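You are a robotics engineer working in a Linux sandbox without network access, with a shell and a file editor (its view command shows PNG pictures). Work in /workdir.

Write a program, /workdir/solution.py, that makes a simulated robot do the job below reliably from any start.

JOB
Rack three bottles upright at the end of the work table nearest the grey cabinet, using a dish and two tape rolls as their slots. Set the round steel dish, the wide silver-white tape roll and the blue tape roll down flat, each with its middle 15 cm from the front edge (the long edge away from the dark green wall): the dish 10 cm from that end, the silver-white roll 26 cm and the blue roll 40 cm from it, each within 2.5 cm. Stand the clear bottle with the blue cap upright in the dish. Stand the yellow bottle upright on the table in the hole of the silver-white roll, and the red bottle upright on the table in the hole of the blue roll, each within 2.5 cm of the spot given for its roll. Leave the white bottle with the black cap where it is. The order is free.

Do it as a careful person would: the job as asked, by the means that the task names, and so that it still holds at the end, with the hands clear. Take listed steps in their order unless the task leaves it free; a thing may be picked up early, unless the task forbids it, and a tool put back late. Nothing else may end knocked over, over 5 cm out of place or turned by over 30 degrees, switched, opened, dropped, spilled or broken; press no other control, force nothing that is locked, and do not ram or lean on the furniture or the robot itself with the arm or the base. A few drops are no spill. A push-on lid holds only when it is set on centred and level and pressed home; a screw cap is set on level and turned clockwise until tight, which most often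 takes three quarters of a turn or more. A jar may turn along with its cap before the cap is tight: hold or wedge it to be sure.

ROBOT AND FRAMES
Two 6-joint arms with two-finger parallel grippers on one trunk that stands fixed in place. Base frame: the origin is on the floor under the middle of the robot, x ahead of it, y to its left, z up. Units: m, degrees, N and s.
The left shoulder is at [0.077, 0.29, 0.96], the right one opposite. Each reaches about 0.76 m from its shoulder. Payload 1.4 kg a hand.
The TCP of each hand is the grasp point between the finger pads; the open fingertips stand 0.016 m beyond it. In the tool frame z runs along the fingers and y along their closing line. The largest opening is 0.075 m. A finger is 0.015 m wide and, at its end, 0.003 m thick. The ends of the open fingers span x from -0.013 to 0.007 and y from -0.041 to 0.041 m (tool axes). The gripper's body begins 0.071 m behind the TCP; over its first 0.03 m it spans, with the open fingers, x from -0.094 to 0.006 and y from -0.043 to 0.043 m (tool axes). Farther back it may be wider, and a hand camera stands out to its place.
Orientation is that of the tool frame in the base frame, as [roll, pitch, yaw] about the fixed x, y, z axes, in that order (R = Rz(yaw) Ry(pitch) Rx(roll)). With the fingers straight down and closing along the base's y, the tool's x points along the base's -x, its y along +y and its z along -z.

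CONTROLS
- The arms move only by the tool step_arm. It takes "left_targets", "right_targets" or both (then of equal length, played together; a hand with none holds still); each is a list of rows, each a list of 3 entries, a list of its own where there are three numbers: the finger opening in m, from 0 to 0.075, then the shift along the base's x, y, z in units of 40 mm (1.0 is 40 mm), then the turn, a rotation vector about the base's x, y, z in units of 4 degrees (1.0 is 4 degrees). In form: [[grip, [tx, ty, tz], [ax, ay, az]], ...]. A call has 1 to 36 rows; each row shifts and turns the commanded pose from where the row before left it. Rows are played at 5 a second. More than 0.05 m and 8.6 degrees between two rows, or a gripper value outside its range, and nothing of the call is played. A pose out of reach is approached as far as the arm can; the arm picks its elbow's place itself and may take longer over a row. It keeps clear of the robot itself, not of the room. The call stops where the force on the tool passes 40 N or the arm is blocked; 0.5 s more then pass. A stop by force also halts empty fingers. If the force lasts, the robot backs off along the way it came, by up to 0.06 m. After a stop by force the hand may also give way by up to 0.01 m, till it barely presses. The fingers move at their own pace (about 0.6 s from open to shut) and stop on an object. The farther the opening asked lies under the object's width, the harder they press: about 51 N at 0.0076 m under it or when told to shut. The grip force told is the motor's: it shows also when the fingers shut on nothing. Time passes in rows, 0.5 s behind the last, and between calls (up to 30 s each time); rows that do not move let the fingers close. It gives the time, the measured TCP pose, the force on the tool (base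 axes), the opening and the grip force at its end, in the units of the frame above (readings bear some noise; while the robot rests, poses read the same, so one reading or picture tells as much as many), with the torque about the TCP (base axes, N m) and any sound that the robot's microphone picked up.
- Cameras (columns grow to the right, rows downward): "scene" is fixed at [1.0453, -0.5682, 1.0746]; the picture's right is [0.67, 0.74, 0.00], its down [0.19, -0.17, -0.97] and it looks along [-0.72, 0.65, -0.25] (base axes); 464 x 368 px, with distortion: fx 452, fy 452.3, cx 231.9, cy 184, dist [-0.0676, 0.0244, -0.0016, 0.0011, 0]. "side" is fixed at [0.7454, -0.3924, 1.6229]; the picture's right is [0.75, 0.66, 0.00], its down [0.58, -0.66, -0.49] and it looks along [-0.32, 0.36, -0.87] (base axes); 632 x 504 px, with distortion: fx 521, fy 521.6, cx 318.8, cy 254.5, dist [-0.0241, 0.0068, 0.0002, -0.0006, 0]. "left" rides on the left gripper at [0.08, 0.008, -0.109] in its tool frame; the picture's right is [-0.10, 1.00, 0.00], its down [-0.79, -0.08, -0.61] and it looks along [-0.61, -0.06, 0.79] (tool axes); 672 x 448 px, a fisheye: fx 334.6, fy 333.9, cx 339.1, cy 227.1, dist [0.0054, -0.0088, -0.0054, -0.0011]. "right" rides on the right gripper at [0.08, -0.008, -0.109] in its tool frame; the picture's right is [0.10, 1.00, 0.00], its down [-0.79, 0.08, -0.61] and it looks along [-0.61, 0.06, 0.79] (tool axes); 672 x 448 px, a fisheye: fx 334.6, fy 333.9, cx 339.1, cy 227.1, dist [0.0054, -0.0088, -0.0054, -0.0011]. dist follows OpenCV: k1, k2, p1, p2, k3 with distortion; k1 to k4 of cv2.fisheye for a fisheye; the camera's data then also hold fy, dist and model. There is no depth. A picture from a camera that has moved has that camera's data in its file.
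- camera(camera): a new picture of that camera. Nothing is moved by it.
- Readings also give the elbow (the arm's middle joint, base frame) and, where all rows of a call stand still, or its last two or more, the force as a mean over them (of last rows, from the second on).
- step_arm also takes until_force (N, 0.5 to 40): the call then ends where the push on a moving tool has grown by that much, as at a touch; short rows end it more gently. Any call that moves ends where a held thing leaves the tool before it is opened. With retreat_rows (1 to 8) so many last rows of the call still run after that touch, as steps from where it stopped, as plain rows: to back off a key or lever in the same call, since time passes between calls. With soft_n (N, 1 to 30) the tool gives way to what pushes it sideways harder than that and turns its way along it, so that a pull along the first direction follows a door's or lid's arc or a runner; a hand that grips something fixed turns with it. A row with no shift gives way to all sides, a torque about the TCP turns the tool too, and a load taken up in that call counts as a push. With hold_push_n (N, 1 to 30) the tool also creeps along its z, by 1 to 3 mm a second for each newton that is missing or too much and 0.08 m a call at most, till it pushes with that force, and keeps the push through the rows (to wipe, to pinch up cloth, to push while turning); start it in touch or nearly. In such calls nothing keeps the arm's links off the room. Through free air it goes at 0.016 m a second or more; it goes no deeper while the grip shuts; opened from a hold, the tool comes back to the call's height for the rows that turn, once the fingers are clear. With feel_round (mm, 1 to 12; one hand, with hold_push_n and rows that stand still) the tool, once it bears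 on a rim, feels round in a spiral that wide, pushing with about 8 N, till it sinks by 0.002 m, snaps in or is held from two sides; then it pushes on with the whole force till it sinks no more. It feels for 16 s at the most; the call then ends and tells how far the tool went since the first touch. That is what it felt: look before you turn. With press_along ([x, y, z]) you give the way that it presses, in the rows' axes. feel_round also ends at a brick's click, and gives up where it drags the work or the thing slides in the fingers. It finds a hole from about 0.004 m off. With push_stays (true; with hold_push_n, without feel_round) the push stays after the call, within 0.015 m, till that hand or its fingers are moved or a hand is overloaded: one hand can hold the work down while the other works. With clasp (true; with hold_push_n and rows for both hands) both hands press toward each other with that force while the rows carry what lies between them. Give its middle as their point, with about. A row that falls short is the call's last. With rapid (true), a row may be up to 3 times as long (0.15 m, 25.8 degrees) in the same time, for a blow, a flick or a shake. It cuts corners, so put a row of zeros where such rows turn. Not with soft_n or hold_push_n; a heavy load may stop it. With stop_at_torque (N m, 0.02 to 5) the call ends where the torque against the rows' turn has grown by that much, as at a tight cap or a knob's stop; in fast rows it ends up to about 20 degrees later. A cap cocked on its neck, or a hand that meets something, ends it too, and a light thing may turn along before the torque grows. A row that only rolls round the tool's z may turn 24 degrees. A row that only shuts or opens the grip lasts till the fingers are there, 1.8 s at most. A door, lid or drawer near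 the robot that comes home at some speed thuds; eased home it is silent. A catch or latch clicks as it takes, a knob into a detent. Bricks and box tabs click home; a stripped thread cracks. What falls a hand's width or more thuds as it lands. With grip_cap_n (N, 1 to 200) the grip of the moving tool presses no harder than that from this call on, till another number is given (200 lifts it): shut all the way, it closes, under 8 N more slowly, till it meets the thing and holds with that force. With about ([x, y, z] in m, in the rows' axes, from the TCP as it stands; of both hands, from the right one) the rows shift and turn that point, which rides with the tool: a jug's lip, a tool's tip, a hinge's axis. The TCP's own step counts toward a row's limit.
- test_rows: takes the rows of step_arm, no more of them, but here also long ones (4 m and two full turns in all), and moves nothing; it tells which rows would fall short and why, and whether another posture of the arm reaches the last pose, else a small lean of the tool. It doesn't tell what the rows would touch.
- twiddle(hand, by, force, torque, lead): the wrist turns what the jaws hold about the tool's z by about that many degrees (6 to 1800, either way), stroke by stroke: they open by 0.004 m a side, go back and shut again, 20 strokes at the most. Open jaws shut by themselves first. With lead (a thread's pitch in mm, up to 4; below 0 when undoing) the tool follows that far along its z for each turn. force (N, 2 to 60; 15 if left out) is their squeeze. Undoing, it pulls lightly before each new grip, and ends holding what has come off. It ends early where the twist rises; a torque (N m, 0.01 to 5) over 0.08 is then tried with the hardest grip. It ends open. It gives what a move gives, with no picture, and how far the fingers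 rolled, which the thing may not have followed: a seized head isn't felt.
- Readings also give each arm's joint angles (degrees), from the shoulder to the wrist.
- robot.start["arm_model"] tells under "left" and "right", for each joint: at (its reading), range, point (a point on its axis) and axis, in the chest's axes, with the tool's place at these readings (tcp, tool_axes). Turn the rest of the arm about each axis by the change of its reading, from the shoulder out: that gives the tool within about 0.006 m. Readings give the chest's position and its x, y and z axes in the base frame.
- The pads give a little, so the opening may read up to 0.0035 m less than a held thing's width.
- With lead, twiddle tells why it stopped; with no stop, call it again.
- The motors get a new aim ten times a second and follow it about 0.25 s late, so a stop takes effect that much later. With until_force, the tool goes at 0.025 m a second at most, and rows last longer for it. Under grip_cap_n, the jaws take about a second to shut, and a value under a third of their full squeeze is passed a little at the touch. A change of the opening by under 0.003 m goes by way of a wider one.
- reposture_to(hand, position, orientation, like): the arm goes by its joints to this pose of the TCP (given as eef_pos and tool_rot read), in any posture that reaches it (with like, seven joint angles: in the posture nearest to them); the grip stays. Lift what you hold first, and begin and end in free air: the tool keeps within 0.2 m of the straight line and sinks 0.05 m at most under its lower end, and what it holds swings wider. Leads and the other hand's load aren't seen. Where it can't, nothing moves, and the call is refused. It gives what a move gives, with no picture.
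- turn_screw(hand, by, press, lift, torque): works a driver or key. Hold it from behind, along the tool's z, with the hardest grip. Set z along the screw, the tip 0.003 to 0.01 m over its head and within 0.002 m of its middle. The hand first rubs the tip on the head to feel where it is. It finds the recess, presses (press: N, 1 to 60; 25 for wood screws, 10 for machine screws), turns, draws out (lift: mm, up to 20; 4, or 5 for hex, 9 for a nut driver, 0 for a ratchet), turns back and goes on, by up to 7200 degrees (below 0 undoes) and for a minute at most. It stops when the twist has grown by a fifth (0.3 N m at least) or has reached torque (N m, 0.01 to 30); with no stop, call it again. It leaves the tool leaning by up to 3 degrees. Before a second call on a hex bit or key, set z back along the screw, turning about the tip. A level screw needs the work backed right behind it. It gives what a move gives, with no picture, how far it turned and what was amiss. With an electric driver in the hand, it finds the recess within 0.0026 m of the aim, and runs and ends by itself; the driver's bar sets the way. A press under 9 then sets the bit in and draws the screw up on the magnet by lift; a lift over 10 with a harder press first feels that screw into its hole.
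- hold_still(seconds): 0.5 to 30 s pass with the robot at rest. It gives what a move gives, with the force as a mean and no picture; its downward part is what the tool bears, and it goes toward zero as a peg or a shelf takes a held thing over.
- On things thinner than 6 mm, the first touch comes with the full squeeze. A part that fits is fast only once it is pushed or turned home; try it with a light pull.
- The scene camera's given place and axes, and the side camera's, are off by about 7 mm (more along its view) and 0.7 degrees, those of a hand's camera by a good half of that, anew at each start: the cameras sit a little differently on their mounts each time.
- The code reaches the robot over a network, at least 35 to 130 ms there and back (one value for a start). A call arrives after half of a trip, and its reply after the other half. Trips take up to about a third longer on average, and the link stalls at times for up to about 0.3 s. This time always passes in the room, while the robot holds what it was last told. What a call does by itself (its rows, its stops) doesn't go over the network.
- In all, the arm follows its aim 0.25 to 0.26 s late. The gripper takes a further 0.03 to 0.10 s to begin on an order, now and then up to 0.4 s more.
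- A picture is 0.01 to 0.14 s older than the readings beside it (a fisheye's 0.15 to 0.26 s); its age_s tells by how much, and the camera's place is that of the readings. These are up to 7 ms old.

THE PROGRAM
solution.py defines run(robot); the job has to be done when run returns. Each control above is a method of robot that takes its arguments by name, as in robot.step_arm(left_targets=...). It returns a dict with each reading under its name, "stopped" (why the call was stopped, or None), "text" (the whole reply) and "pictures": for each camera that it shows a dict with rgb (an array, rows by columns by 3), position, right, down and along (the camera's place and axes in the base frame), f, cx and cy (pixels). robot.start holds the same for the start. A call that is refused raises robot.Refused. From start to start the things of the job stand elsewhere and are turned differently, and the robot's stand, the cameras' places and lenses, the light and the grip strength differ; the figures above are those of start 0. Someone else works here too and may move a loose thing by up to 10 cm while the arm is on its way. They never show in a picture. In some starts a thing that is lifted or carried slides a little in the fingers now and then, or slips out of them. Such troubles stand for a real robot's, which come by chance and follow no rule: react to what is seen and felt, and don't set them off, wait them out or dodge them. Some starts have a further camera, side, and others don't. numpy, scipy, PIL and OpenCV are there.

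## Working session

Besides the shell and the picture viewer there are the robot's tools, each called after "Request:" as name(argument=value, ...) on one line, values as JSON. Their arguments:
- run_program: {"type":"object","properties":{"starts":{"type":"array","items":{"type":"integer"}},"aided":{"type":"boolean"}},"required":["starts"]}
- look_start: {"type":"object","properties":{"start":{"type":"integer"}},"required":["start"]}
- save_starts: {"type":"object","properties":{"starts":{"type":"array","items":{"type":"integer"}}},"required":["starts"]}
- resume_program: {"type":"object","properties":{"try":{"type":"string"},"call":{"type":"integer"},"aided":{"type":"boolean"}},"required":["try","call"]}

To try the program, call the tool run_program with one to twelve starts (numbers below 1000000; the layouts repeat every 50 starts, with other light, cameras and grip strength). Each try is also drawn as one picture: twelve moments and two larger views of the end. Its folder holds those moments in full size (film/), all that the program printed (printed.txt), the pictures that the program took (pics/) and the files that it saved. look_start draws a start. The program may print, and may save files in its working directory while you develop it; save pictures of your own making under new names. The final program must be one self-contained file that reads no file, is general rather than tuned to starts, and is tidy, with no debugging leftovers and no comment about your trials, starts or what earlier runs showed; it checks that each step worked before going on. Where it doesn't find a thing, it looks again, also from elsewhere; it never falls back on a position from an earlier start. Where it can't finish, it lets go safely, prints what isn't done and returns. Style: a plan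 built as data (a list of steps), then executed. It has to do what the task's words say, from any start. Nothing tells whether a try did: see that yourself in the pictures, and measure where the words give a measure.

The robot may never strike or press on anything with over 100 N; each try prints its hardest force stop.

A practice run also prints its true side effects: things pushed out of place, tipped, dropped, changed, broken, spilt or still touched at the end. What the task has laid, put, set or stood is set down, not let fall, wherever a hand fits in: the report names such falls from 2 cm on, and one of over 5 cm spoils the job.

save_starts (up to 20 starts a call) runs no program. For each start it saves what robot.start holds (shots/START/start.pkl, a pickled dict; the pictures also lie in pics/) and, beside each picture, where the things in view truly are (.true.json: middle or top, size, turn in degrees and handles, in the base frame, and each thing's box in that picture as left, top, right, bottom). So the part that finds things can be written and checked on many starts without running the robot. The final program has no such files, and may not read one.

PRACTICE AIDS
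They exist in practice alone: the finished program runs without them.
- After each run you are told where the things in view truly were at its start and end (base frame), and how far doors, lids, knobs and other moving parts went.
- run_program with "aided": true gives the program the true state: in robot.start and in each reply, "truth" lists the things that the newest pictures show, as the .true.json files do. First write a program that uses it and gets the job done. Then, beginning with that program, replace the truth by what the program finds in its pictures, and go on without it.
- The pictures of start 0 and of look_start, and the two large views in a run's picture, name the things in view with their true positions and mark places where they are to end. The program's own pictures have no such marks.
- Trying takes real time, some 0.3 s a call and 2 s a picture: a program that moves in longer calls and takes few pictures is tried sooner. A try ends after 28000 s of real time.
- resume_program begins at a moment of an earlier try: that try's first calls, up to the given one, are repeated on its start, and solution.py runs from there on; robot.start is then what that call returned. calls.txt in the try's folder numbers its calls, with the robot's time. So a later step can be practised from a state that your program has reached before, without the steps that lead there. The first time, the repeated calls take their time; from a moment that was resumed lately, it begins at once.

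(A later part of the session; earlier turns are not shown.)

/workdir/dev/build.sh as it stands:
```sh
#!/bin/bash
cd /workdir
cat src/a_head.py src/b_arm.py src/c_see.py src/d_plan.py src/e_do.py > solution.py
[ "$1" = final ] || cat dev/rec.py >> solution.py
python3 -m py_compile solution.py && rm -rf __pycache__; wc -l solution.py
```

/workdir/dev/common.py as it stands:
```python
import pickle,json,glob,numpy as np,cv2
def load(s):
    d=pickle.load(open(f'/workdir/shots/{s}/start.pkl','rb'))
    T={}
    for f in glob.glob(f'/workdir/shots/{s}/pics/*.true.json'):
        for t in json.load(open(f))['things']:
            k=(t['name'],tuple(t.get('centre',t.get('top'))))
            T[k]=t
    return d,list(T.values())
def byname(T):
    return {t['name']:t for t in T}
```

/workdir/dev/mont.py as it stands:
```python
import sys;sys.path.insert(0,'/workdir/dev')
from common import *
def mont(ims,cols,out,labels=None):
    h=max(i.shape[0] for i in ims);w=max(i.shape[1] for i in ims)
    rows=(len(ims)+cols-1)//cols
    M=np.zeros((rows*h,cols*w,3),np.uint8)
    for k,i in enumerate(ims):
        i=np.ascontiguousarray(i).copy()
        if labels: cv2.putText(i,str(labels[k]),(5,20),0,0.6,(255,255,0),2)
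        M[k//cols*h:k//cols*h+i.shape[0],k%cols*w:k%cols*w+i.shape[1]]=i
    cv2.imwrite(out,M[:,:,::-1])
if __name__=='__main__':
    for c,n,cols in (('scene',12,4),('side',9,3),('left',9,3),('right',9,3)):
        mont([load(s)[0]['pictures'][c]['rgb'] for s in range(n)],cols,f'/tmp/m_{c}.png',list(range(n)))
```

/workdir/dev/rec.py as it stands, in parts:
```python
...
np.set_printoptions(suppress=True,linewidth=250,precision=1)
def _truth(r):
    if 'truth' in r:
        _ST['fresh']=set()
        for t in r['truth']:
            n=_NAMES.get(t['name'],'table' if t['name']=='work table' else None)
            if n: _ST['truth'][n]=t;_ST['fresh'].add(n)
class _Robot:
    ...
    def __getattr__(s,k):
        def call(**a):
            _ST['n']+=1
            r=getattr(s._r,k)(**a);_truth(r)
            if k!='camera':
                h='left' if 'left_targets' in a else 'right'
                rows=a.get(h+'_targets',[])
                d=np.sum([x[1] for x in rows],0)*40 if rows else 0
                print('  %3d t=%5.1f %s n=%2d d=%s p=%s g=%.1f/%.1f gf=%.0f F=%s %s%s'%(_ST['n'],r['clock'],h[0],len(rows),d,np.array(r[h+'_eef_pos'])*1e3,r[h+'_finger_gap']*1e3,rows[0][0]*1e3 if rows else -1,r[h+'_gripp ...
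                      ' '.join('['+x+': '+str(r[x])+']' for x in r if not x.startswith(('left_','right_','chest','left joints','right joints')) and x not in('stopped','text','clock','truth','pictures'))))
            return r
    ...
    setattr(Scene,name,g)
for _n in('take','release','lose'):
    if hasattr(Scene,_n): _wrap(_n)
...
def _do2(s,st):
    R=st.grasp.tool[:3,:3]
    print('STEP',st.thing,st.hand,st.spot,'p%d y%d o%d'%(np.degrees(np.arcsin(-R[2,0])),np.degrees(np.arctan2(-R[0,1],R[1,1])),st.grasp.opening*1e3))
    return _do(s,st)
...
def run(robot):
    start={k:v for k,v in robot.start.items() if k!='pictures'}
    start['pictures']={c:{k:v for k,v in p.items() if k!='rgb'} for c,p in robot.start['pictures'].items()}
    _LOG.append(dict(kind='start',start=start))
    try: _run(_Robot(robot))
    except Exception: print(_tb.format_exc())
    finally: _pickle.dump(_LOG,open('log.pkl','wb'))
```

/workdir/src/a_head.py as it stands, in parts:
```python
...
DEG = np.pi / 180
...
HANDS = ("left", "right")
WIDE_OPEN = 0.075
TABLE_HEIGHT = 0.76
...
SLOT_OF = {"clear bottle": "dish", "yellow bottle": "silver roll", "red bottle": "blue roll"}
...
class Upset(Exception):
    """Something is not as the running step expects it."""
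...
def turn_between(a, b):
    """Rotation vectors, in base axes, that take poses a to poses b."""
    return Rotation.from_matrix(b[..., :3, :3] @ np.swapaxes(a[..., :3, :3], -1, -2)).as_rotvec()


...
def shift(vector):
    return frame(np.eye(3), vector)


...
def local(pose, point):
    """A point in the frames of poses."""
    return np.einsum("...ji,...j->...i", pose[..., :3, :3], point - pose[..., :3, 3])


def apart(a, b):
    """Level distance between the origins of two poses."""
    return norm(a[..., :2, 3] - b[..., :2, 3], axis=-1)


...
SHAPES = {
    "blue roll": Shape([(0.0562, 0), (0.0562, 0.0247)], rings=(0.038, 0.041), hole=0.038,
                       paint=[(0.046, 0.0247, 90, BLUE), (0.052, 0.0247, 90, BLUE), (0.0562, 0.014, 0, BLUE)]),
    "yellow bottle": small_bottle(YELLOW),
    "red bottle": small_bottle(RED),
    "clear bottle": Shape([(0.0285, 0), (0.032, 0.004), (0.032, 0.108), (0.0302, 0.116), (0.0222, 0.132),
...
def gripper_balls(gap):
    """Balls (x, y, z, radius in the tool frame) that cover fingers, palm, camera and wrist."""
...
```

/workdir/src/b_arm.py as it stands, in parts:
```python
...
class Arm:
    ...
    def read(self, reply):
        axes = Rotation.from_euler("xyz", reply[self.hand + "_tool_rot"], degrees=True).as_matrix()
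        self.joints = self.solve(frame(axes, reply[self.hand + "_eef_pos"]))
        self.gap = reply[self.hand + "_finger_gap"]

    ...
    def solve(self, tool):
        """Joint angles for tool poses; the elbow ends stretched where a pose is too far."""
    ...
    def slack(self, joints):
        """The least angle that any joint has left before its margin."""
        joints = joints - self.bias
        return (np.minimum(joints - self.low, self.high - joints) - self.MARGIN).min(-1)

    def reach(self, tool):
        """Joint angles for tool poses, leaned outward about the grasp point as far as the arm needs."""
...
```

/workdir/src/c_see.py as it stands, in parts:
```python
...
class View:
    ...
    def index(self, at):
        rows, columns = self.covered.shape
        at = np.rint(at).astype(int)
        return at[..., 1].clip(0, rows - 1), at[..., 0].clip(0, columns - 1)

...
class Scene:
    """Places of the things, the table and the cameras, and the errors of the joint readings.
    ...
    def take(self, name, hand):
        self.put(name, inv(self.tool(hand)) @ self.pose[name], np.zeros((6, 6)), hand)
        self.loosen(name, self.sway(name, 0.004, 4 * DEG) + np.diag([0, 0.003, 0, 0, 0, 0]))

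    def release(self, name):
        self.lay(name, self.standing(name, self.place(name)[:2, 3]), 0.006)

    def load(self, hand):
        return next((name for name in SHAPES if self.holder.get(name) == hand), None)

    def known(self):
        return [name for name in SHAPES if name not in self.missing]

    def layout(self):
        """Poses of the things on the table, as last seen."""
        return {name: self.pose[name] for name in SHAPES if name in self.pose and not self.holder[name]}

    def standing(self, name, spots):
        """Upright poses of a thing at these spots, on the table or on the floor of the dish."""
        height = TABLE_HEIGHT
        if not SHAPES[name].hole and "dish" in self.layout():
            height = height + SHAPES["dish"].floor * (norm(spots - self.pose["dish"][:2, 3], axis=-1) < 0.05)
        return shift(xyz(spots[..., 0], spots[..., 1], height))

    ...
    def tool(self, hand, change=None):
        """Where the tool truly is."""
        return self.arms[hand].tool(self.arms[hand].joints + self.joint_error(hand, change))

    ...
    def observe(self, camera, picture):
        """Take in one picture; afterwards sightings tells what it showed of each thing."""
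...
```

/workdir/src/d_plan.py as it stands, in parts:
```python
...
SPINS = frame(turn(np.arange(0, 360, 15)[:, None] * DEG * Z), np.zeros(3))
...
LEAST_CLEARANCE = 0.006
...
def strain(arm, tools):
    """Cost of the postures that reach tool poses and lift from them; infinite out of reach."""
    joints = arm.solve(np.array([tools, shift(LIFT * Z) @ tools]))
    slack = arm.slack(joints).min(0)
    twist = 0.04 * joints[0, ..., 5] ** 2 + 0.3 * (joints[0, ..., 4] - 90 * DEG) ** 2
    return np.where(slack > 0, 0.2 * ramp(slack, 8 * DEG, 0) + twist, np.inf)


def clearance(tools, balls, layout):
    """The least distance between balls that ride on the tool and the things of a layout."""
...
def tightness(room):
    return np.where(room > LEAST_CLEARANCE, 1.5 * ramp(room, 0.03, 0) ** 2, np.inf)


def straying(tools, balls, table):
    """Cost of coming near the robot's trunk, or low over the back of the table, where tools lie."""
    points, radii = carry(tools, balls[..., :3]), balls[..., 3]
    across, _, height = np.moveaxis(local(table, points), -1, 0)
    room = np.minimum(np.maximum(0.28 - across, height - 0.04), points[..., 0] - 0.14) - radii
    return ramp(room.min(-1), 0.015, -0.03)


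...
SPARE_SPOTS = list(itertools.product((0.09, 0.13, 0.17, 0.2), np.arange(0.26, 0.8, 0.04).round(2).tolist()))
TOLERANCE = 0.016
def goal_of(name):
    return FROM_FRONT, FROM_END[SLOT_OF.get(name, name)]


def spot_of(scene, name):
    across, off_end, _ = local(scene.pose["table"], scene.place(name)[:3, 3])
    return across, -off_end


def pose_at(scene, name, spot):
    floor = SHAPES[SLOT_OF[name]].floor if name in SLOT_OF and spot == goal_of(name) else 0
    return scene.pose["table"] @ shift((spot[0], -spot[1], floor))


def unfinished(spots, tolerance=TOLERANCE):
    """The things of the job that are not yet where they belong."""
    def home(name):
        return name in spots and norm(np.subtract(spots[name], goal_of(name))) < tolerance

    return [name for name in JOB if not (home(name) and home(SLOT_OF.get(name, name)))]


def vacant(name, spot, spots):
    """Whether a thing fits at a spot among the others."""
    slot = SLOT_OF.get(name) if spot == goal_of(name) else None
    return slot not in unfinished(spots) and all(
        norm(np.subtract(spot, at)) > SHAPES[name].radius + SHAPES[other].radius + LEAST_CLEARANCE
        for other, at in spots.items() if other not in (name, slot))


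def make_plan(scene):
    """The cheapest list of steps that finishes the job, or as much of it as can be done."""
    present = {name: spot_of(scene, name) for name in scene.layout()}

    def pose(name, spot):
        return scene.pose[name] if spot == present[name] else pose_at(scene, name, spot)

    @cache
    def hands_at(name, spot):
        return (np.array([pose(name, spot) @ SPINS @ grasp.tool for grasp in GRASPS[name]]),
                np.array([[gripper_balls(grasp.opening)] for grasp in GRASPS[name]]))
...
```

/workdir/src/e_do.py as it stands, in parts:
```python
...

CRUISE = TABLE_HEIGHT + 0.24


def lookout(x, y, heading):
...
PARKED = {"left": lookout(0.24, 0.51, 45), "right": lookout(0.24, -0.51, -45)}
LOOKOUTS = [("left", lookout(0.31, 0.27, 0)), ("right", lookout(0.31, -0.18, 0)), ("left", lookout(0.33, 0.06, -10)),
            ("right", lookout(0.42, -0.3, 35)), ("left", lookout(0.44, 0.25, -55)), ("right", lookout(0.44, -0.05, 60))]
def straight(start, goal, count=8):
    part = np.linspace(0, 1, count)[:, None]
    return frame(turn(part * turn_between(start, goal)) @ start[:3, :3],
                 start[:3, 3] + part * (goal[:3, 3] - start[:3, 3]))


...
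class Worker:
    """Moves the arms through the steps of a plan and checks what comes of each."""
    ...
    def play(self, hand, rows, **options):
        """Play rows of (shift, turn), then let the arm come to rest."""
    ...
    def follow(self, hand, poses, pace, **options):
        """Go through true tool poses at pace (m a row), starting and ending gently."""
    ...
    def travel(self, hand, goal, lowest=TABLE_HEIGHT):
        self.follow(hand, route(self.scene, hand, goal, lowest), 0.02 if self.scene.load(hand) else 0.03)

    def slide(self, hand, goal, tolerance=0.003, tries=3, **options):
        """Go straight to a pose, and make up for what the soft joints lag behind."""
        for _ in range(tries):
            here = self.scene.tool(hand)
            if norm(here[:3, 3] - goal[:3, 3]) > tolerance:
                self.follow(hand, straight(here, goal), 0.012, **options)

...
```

View /workdir/runs/004_start2/film.png

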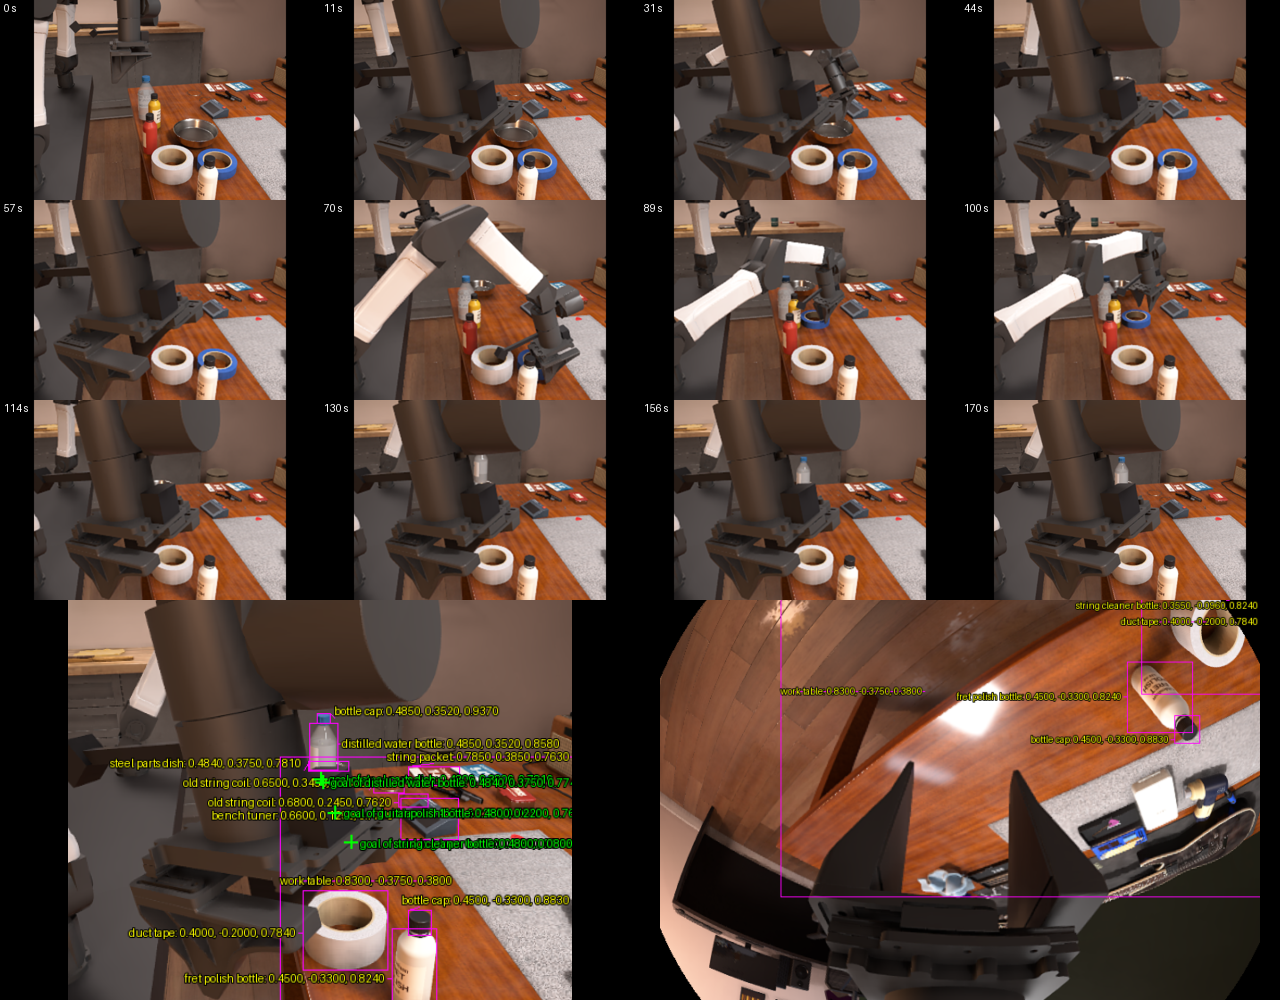

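```bash
cd /workdir; cat > dev/show.py <<'E'
import sys;sys.path.insert(0,'/workdir/dev')
from mont import *
L=pickle.load(open(f'/workdir/runs/{sys.argv[1]}/log.pkl','rb'));ns=eval(sys.argv[2]);ims=[];lab=[]
for e in L:
    if e['kind']=='observe' and e['n'] in ns:
        ims.append(cv2.imdecode(e['picture']['rgb'],1));lab.append('%d %s'%(e['n'],e['camera']))
        print(e['n'],{k[:3]:(t['centre'],t['yaw'],t.get('tilt')) for k,t in e['truth'].items() if k in e['fresh'] and k!='table'})
mont(ims,min(len(ims),2 if len(ims)<5 else 3),'/tmp/m.png',lab)
E
python3 dev/show.py 004_start2 "[74,80,83,95]"
```

```text
74 {'dis': ([0.484, 0.375, 0.781], -4.0, 0), 'cle': ([0.484, 0.376, 0.875], -127.0, 1), 'sil': ([0.4, -0.2, 0.784], -90.0, 0), 'yel': ([0.396, 0.055, 0.824], 71.0, 0), 'blu': ([0.485, 0.079, 0.772], -56.0, 0), 'red': ([0.355, -0.096, 0.824], -143.0, 0), 'whi': ([0.45, -0.33, 0.824], -90.0, 0)}
80 {'dis': ([0.484, 0.375, 0.781], -4.0, 0), 'cle': ([0.494, 0.357, 0.859], -133.0, 2), 'sil': ([0.4, -0.2, 0.784], -90.0, 0), 'yel': ([0.396, 0.055, 0.824], 71.0, 0), 'blu': ([0.485, 0.079, 0.772], -56.0, 0), 'red': ([0.355, -0.096, 0.824], -143.0, 0), 'whi': ([0.45, -0.33, 0.824], -90.0, 0)}
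83 {'dis': ([0.484, 0.375, 0.781], -4.0, 0), 'cle': ([0.494, 0.354, 0.858], -133.0, 0), 'sil': ([0.4, -0.2, 0.784], -90.0, 0), 'yel': ([0.396, 0.055, 0.824], 71.0, 0), 'blu': ([0.485, 0.079, 0.772], -56.0, 0), 'red': ([0.355, -0.096, 0.824], -143.0, 0), 'whi': ([0.45, -0.33, 0.824], -90.0, 0)}
95 {'dis': ([0.484, 0.375, 0.781], -4.0, 0), 'cle': ([0.48, 0.352, 0.861], -130.0, 0), 'sil': ([0.4, -0.2, 0.784], -90.0, 0), 'yel': ([0.396, 0.055, 0.824], 71.0, 0), 'blu': ([0.485, 0.079, 0.772], -56.0, 0), 'red': ([0.355, -0.096, 0.824], -143.0, 0), 'whi': ([0.45, -0.33, 0.824], -90.0, 0)}
```

View /tmp/m.png

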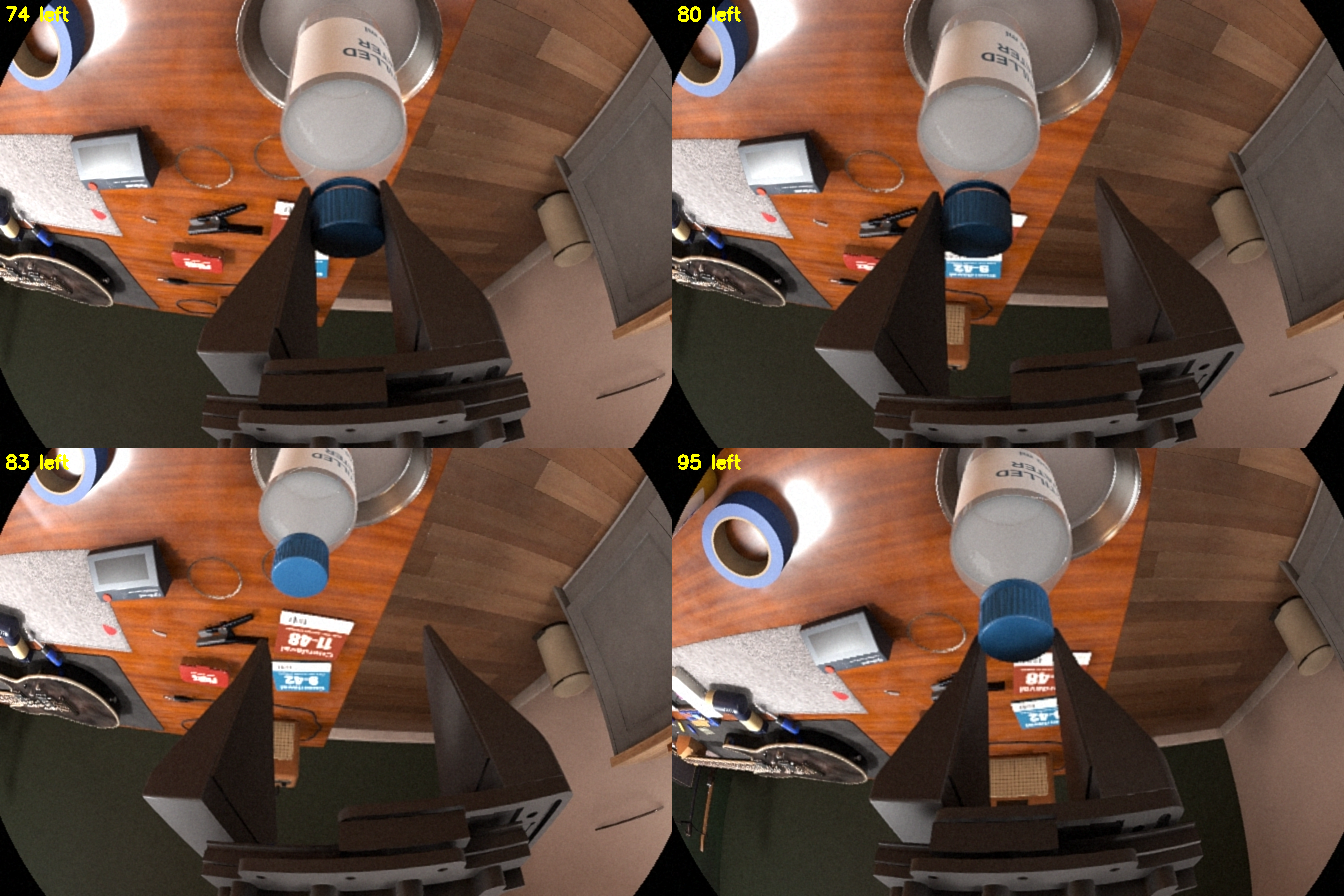

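```bash
cd /workdir; python3 - <<'E'
s=open('src/e_do.py').read()
i=s.index("    def slide(self")
s=s[:i]+'''    def slide(self, hand, goal, **options):
        self.follow(hand, straight(self.scene.tool(hand), goal), 0.012, **options)

    def centre(self, hand, goal, tolerance):
        """Go level to above a pose, again and again while the soft joints lag behind."""
        for _ in range(3):
            here = self.scene.tool(hand)
            if apart(here, goal) > tolerance or norm(turn_between(here, goal)) > 2.5 * DEG:
                self.slide(hand, shift((here[2, 3] - goal[2, 3]) * Z) @ goal)
                if apart(self.scene.tool(hand), goal) < tolerance:
                    break

    def sink(self, hand, goal, tolerance, beyond=0.0):
        for _ in range(3):
            if self.scene.tool(hand)[2, 3] > goal[2, 3] + tolerance:
                self.slide(hand, shift(-beyond * Z) @ goal, until_force=25)

    def rise(self, hand, height):
        goal = shift(height * Z) @ self.scene.tool(hand)
        for _ in range(3):
            if self.scene.tool(hand)[2, 3] < goal[2, 3]:
                self.slide(hand, shift(0.018 * Z) @ goal)

    def park(self, hand):
        if apart(self.scene.tool(hand), PARKED[hand]) > 0.05:
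            self.travel(hand, PARKED[hand], CRUISE)

    def bring(self, hand, goal, opening):
        """Take an empty hand over the table, with the other one out of its way."""
        self.park(HANDS[hand == "left"])
        self.arms[hand].grip = opening
        self.travel(hand, goal, CRUISE)

    def set_grip(self, hand, opening):
        self.arms[hand].grip = opening
        self.play(hand, np.zeros((2, 2, 3)))

    # -- looking

    def look(self, camera):
        self.scene.observe(camera, self.robot.camera(camera=camera)["pictures"][camera])

    def survey(self):
        """Look over the table, and from more and more places while something is not found."""
        for hand, pose in LOOKOUTS:
            self.bring(hand, pose, WIDE_OPEN)
            for camera in (*self.fixed_cameras, hand):
                self.look(camera)
            if "table" in self.scene.pose and not self.scene.missing:
                return
        if "table" not in self.scene.pose:
            raise Upset("the corner of the table is not to be seen")

    def expect(self, name, pose, tolerance):
        """The last picture has to show the thing at this pose."""
        if self.scene.sightings[name].match < Scene.DOUBTED or apart(self.scene.place(name), pose) > tolerance:
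            raise Upset(f"the {name} is not seen where it was expected")

    def expect_room(self, name, tool, opening):
        others = {other: pose for other, pose in self.scene.layout().items() if other != name}
        if clearance(tool, gripper_balls(opening), others) < LEAST_CLEARANCE / 2:
            raise Upset(f"there is no room for the hand beside the {name}")

    def holds(self, hand):
        return self.arms[hand].grip == 0 and self.arms[hand].gap > 0.001

    # -- one step

    def pick(self, name, hand, grasp):
        scene, planned = self.scene, self.scene.place(name)

        def target(height=0.0):
            return shift(height * Z) @ scene.place(name) @ grasp.tool

        def look_again():
            self.look(hand)
            self.expect(name, planned, 0.02)
            self.expect_room(name, target(), grasp.opening)

        self.bring(hand, target() @ shift((CRUISE - target()[2, 3]) / target()[2, 2] * Z), grasp.opening)
        look_again()
        self.travel(hand, target(SHAPES[name].height + 0.04 - grasp.tool[2, 3]))
        look_again()
        self.centre(hand, target(), 0.005)
        self.sink(hand, target(0.006), 0.012)
        look_again()
        self.sink(hand, target(), 0.002)
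        self.centre(hand, target(), 0.003)
        self.set_grip(hand, 0.0)
        if not self.holds(hand) or abs(self.arms[hand].gap - grasp.width) > 0.008:
            self.set_grip(hand, grasp.opening)
            raise Upset(f"the fingers did not get hold of the {name}")
        scene.take(name, hand)
        self.rise(hand, 0.012)
        self.look(hand)
        slid = inv(scene.pose[name])[2, 3] - grasp.tool[2, 3]
        if not self.holds(hand) or scene.sightings[name].match < Scene.GONE or slid > 0.009:
            raise Upset(f"the {name} does not sit well in the fingers")

    def place(self, name, hand, spot):
        scene, slot = self.scene, SLOT_OF.get(name) if spot == goal_of(name) else None
        opening = min(self.arms[hand].gap + 0.034, WIDE_OPEN)
        spin = SPINS[setting_down(scene, hand, spot, opening).argmin()]

        def destination():
            return scene.standing(name, scene.pose[slot][:2, 3]) if slot else pose_at(scene, name, spot)

        def target(height=0.0):
            return shift(height * Z) @ destination() @ spin @ inv(scene.pose[name])

        def look_again():
            self.look(hand)
            if not self.holds(hand):
                raise Upset(f"the {name} has slipped out")
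            if not vacant(name, spot, spots_of(scene)):
                raise Upset(f"the place for the {name} is not ready")
            self.expect_room(name, target(), opening)

        self.travel(hand, target(0.03 + (SHAPES[slot].height - SHAPES[slot].floor if slot else 0)))
        look_again()
        self.centre(hand, target(), 0.005)
        self.sink(hand, target(0.012), 0.012)
        look_again()
        self.centre(hand, target(), 0.005)
        self.sink(hand, target(), 0.001, beyond=0.005)
        if scene.tool(hand)[2, 3] > target(0.009)[2, 3]:
            raise Upset(f"the {name} does not go down")
        self.set_grip(hand, opening)
        scene.release(name)
        self.look(hand)
        self.rise(hand, destination()[2, 3] + SHAPES[name].height + 0.04 - scene.tool(hand)[2, 3])
        self.look(hand)
        self.expect(name, destination(), TOLERANCE)

    def do(self, step):
        self.pick(step.thing, step.hand, step.grasp)
        self.place(step.thing, step.hand, step.spot)

    def clear_hands(self):
        """Set down what a hand still holds, and raise the hands from the table."""
        for hand in HANDS:
            name = self.scene.load(hand)
            if name and self.holds(hand):
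                self.look(hand)
                self.place(name, hand, refuge(self.scene, hand))
            elif name:
                self.scene.lose(name)
            self.rise(hand, CRUISE - 0.03 - self.scene.tool(hand)[2, 3])


def run(robot):
    worker = Worker(robot)
    for _ in range(ROUNDS):
        try:
            worker.clear_hands()
            worker.survey()
            plan = make_plan(worker.scene)
            if not plan:
                break
            for step in plan:
                worker.do(step)
        except (Upset, robot.Refused) as upset:
            print("Planning again:", upset)
    spots = spots_of(worker.scene)
    left = unfinished({name: spots[name] for name in worker.scene.known() if name in spots})
    print("Not done: " + ", ".join(left) if left else "All three bottles are racked.")
'''
s=s.replace("CRUISE = TABLE_HEIGHT + 0.24\n","CRUISE = TABLE_HEIGHT + 0.24\nROUNDS = 8\n")
open('src/e_do.py','w').write(s)

s=open('src/d_plan.py').read()
s=s.replace('''def spot_of(scene, name):
    across, off_end, _ = local(scene.pose["table"], scene.place(name)[:3, 3])
    return across, -off_end
''','''def spot_of(scene, name):
    across, off_end, _ = local(scene.pose["table"], scene.place(name)[:3, 3])
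    return across, -off_end


def spots_of(scene):
    return {name: spot_of(scene, name) for name in scene.layout() if "table" in scene.pose}
''')
s=s.replace("present = {name: spot_of(scene, name) for name in scene.layout()}","present = spots_of(scene)")
s=s.replace('''    def home(name):
        return name in spots and norm(np.subtract(spots[name], goal_of(name))) < tolerance
''','''    def home(name):
        leeway = 0.01 * (SLOT_OF.get(name) == "dish")
        return name in spots and norm(np.subtract(spots[name], goal_of(name))) < tolerance + leeway
''')
s+='''

def setting_down(scene, hand, spot, opening):
    """Cost of each spin for setting down at a spot what the hand holds, just as it holds it."""
    arm, name, balls = scene.arms[hand], scene.load(hand), gripper_balls(opening)
    tools = pose_at(scene, name, spot) @ SPINS @ inv(scene.pose[name])
    beyond_reach = 3 - arm.slack(arm.solve(tools)) + 20 * norm(arm.tool(arm.reach(tools)) - tools, axis=(1, 2))
    return (np.minimum(strain(arm, tools), beyond_reach) + straying(tools, balls, scene.pose["table"])
            + tightness(clearance(tools, balls, scene.layout())))


def refuge(scene, hand):
    """The handiest free spot for what the hand holds."""
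    name, spots = scene.load(hand), spots_of(scene)
    below = spot_of(scene, name)
    choices = [goal_of(name), *SPARE_SPOTS] + [below] * bool(0.015 < below[0] < 0.3 - SHAPES[name].radius)
    return min(choices, key=lambda spot: (not vacant(name, spot, spots), 10 * norm(np.subtract(spot, below))
                                          + setting_down(scene, hand, spot, scene.arms[hand].gap + 0.03).min()))
'''
open('src/d_plan.py','w').write(s)
s=open('src/c_see.py').read()
s=s.replace('''    def load(self, hand):''','''    def lose(self, name):
        self.release(name)
        self.missing.add(name)

    def load(self, hand):''')
open('src/c_see.py','w').write(s)
s=open('dev/rec.py').read()
s=s.replace("for _n in('take','release','lose'):","for _n in('take','release','lose'):")
s=s.replace("    finally: _pickle.dump(_LOG,open('log.pkl','wb'))","""    finally: _pickle.dump(_LOG,open('log.pkl','wb'));_OUT.close()""")
s=s.replace("print('  %3d","_p('  %3d").replace("print('STEP'","_p('STEP'")
s=s.replace("def _truth(r):","""import builtins as _b
_OUT=open('trace.txt','w')
def _p(*a): _b.print(*a,file=_OUT)
def print(*a): _b.print(_ST['n'],*a);_p('!!',*a)
def _truth(r):""")
open('dev/rec.py','w').write(s)
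E
export OMP_NUM_THREADS=1 OPENBLAS_NUM_THREADS=1; python3 dev/fake.py "range(3)"; dev/build.sh
```

```text
All three bottles are racked.
0 cpu 4.3 calls 85 t 177 worst slack 1.9 {'dis': 109, 'cle': 85, 'sil': 63, 'yel': 87, 'blu': 78, 'red': 62}
All three bottles are racked.
1 cpu 3.3 calls 75 t 155 worst slack 1.6 {'dis': 59, 'blu': 78, 'cle': 85, 'red': 62, 'sil': 163, 'yel': 87}
All three bottles are racked.
2 cpu 3.2 calls 74 t 148 worst slack 1.7 {'dis': 59, 'blu': 129, 'cle': 85, 'red': 63, 'sil': 164, 'yel': 87}
1391 solution.py
```

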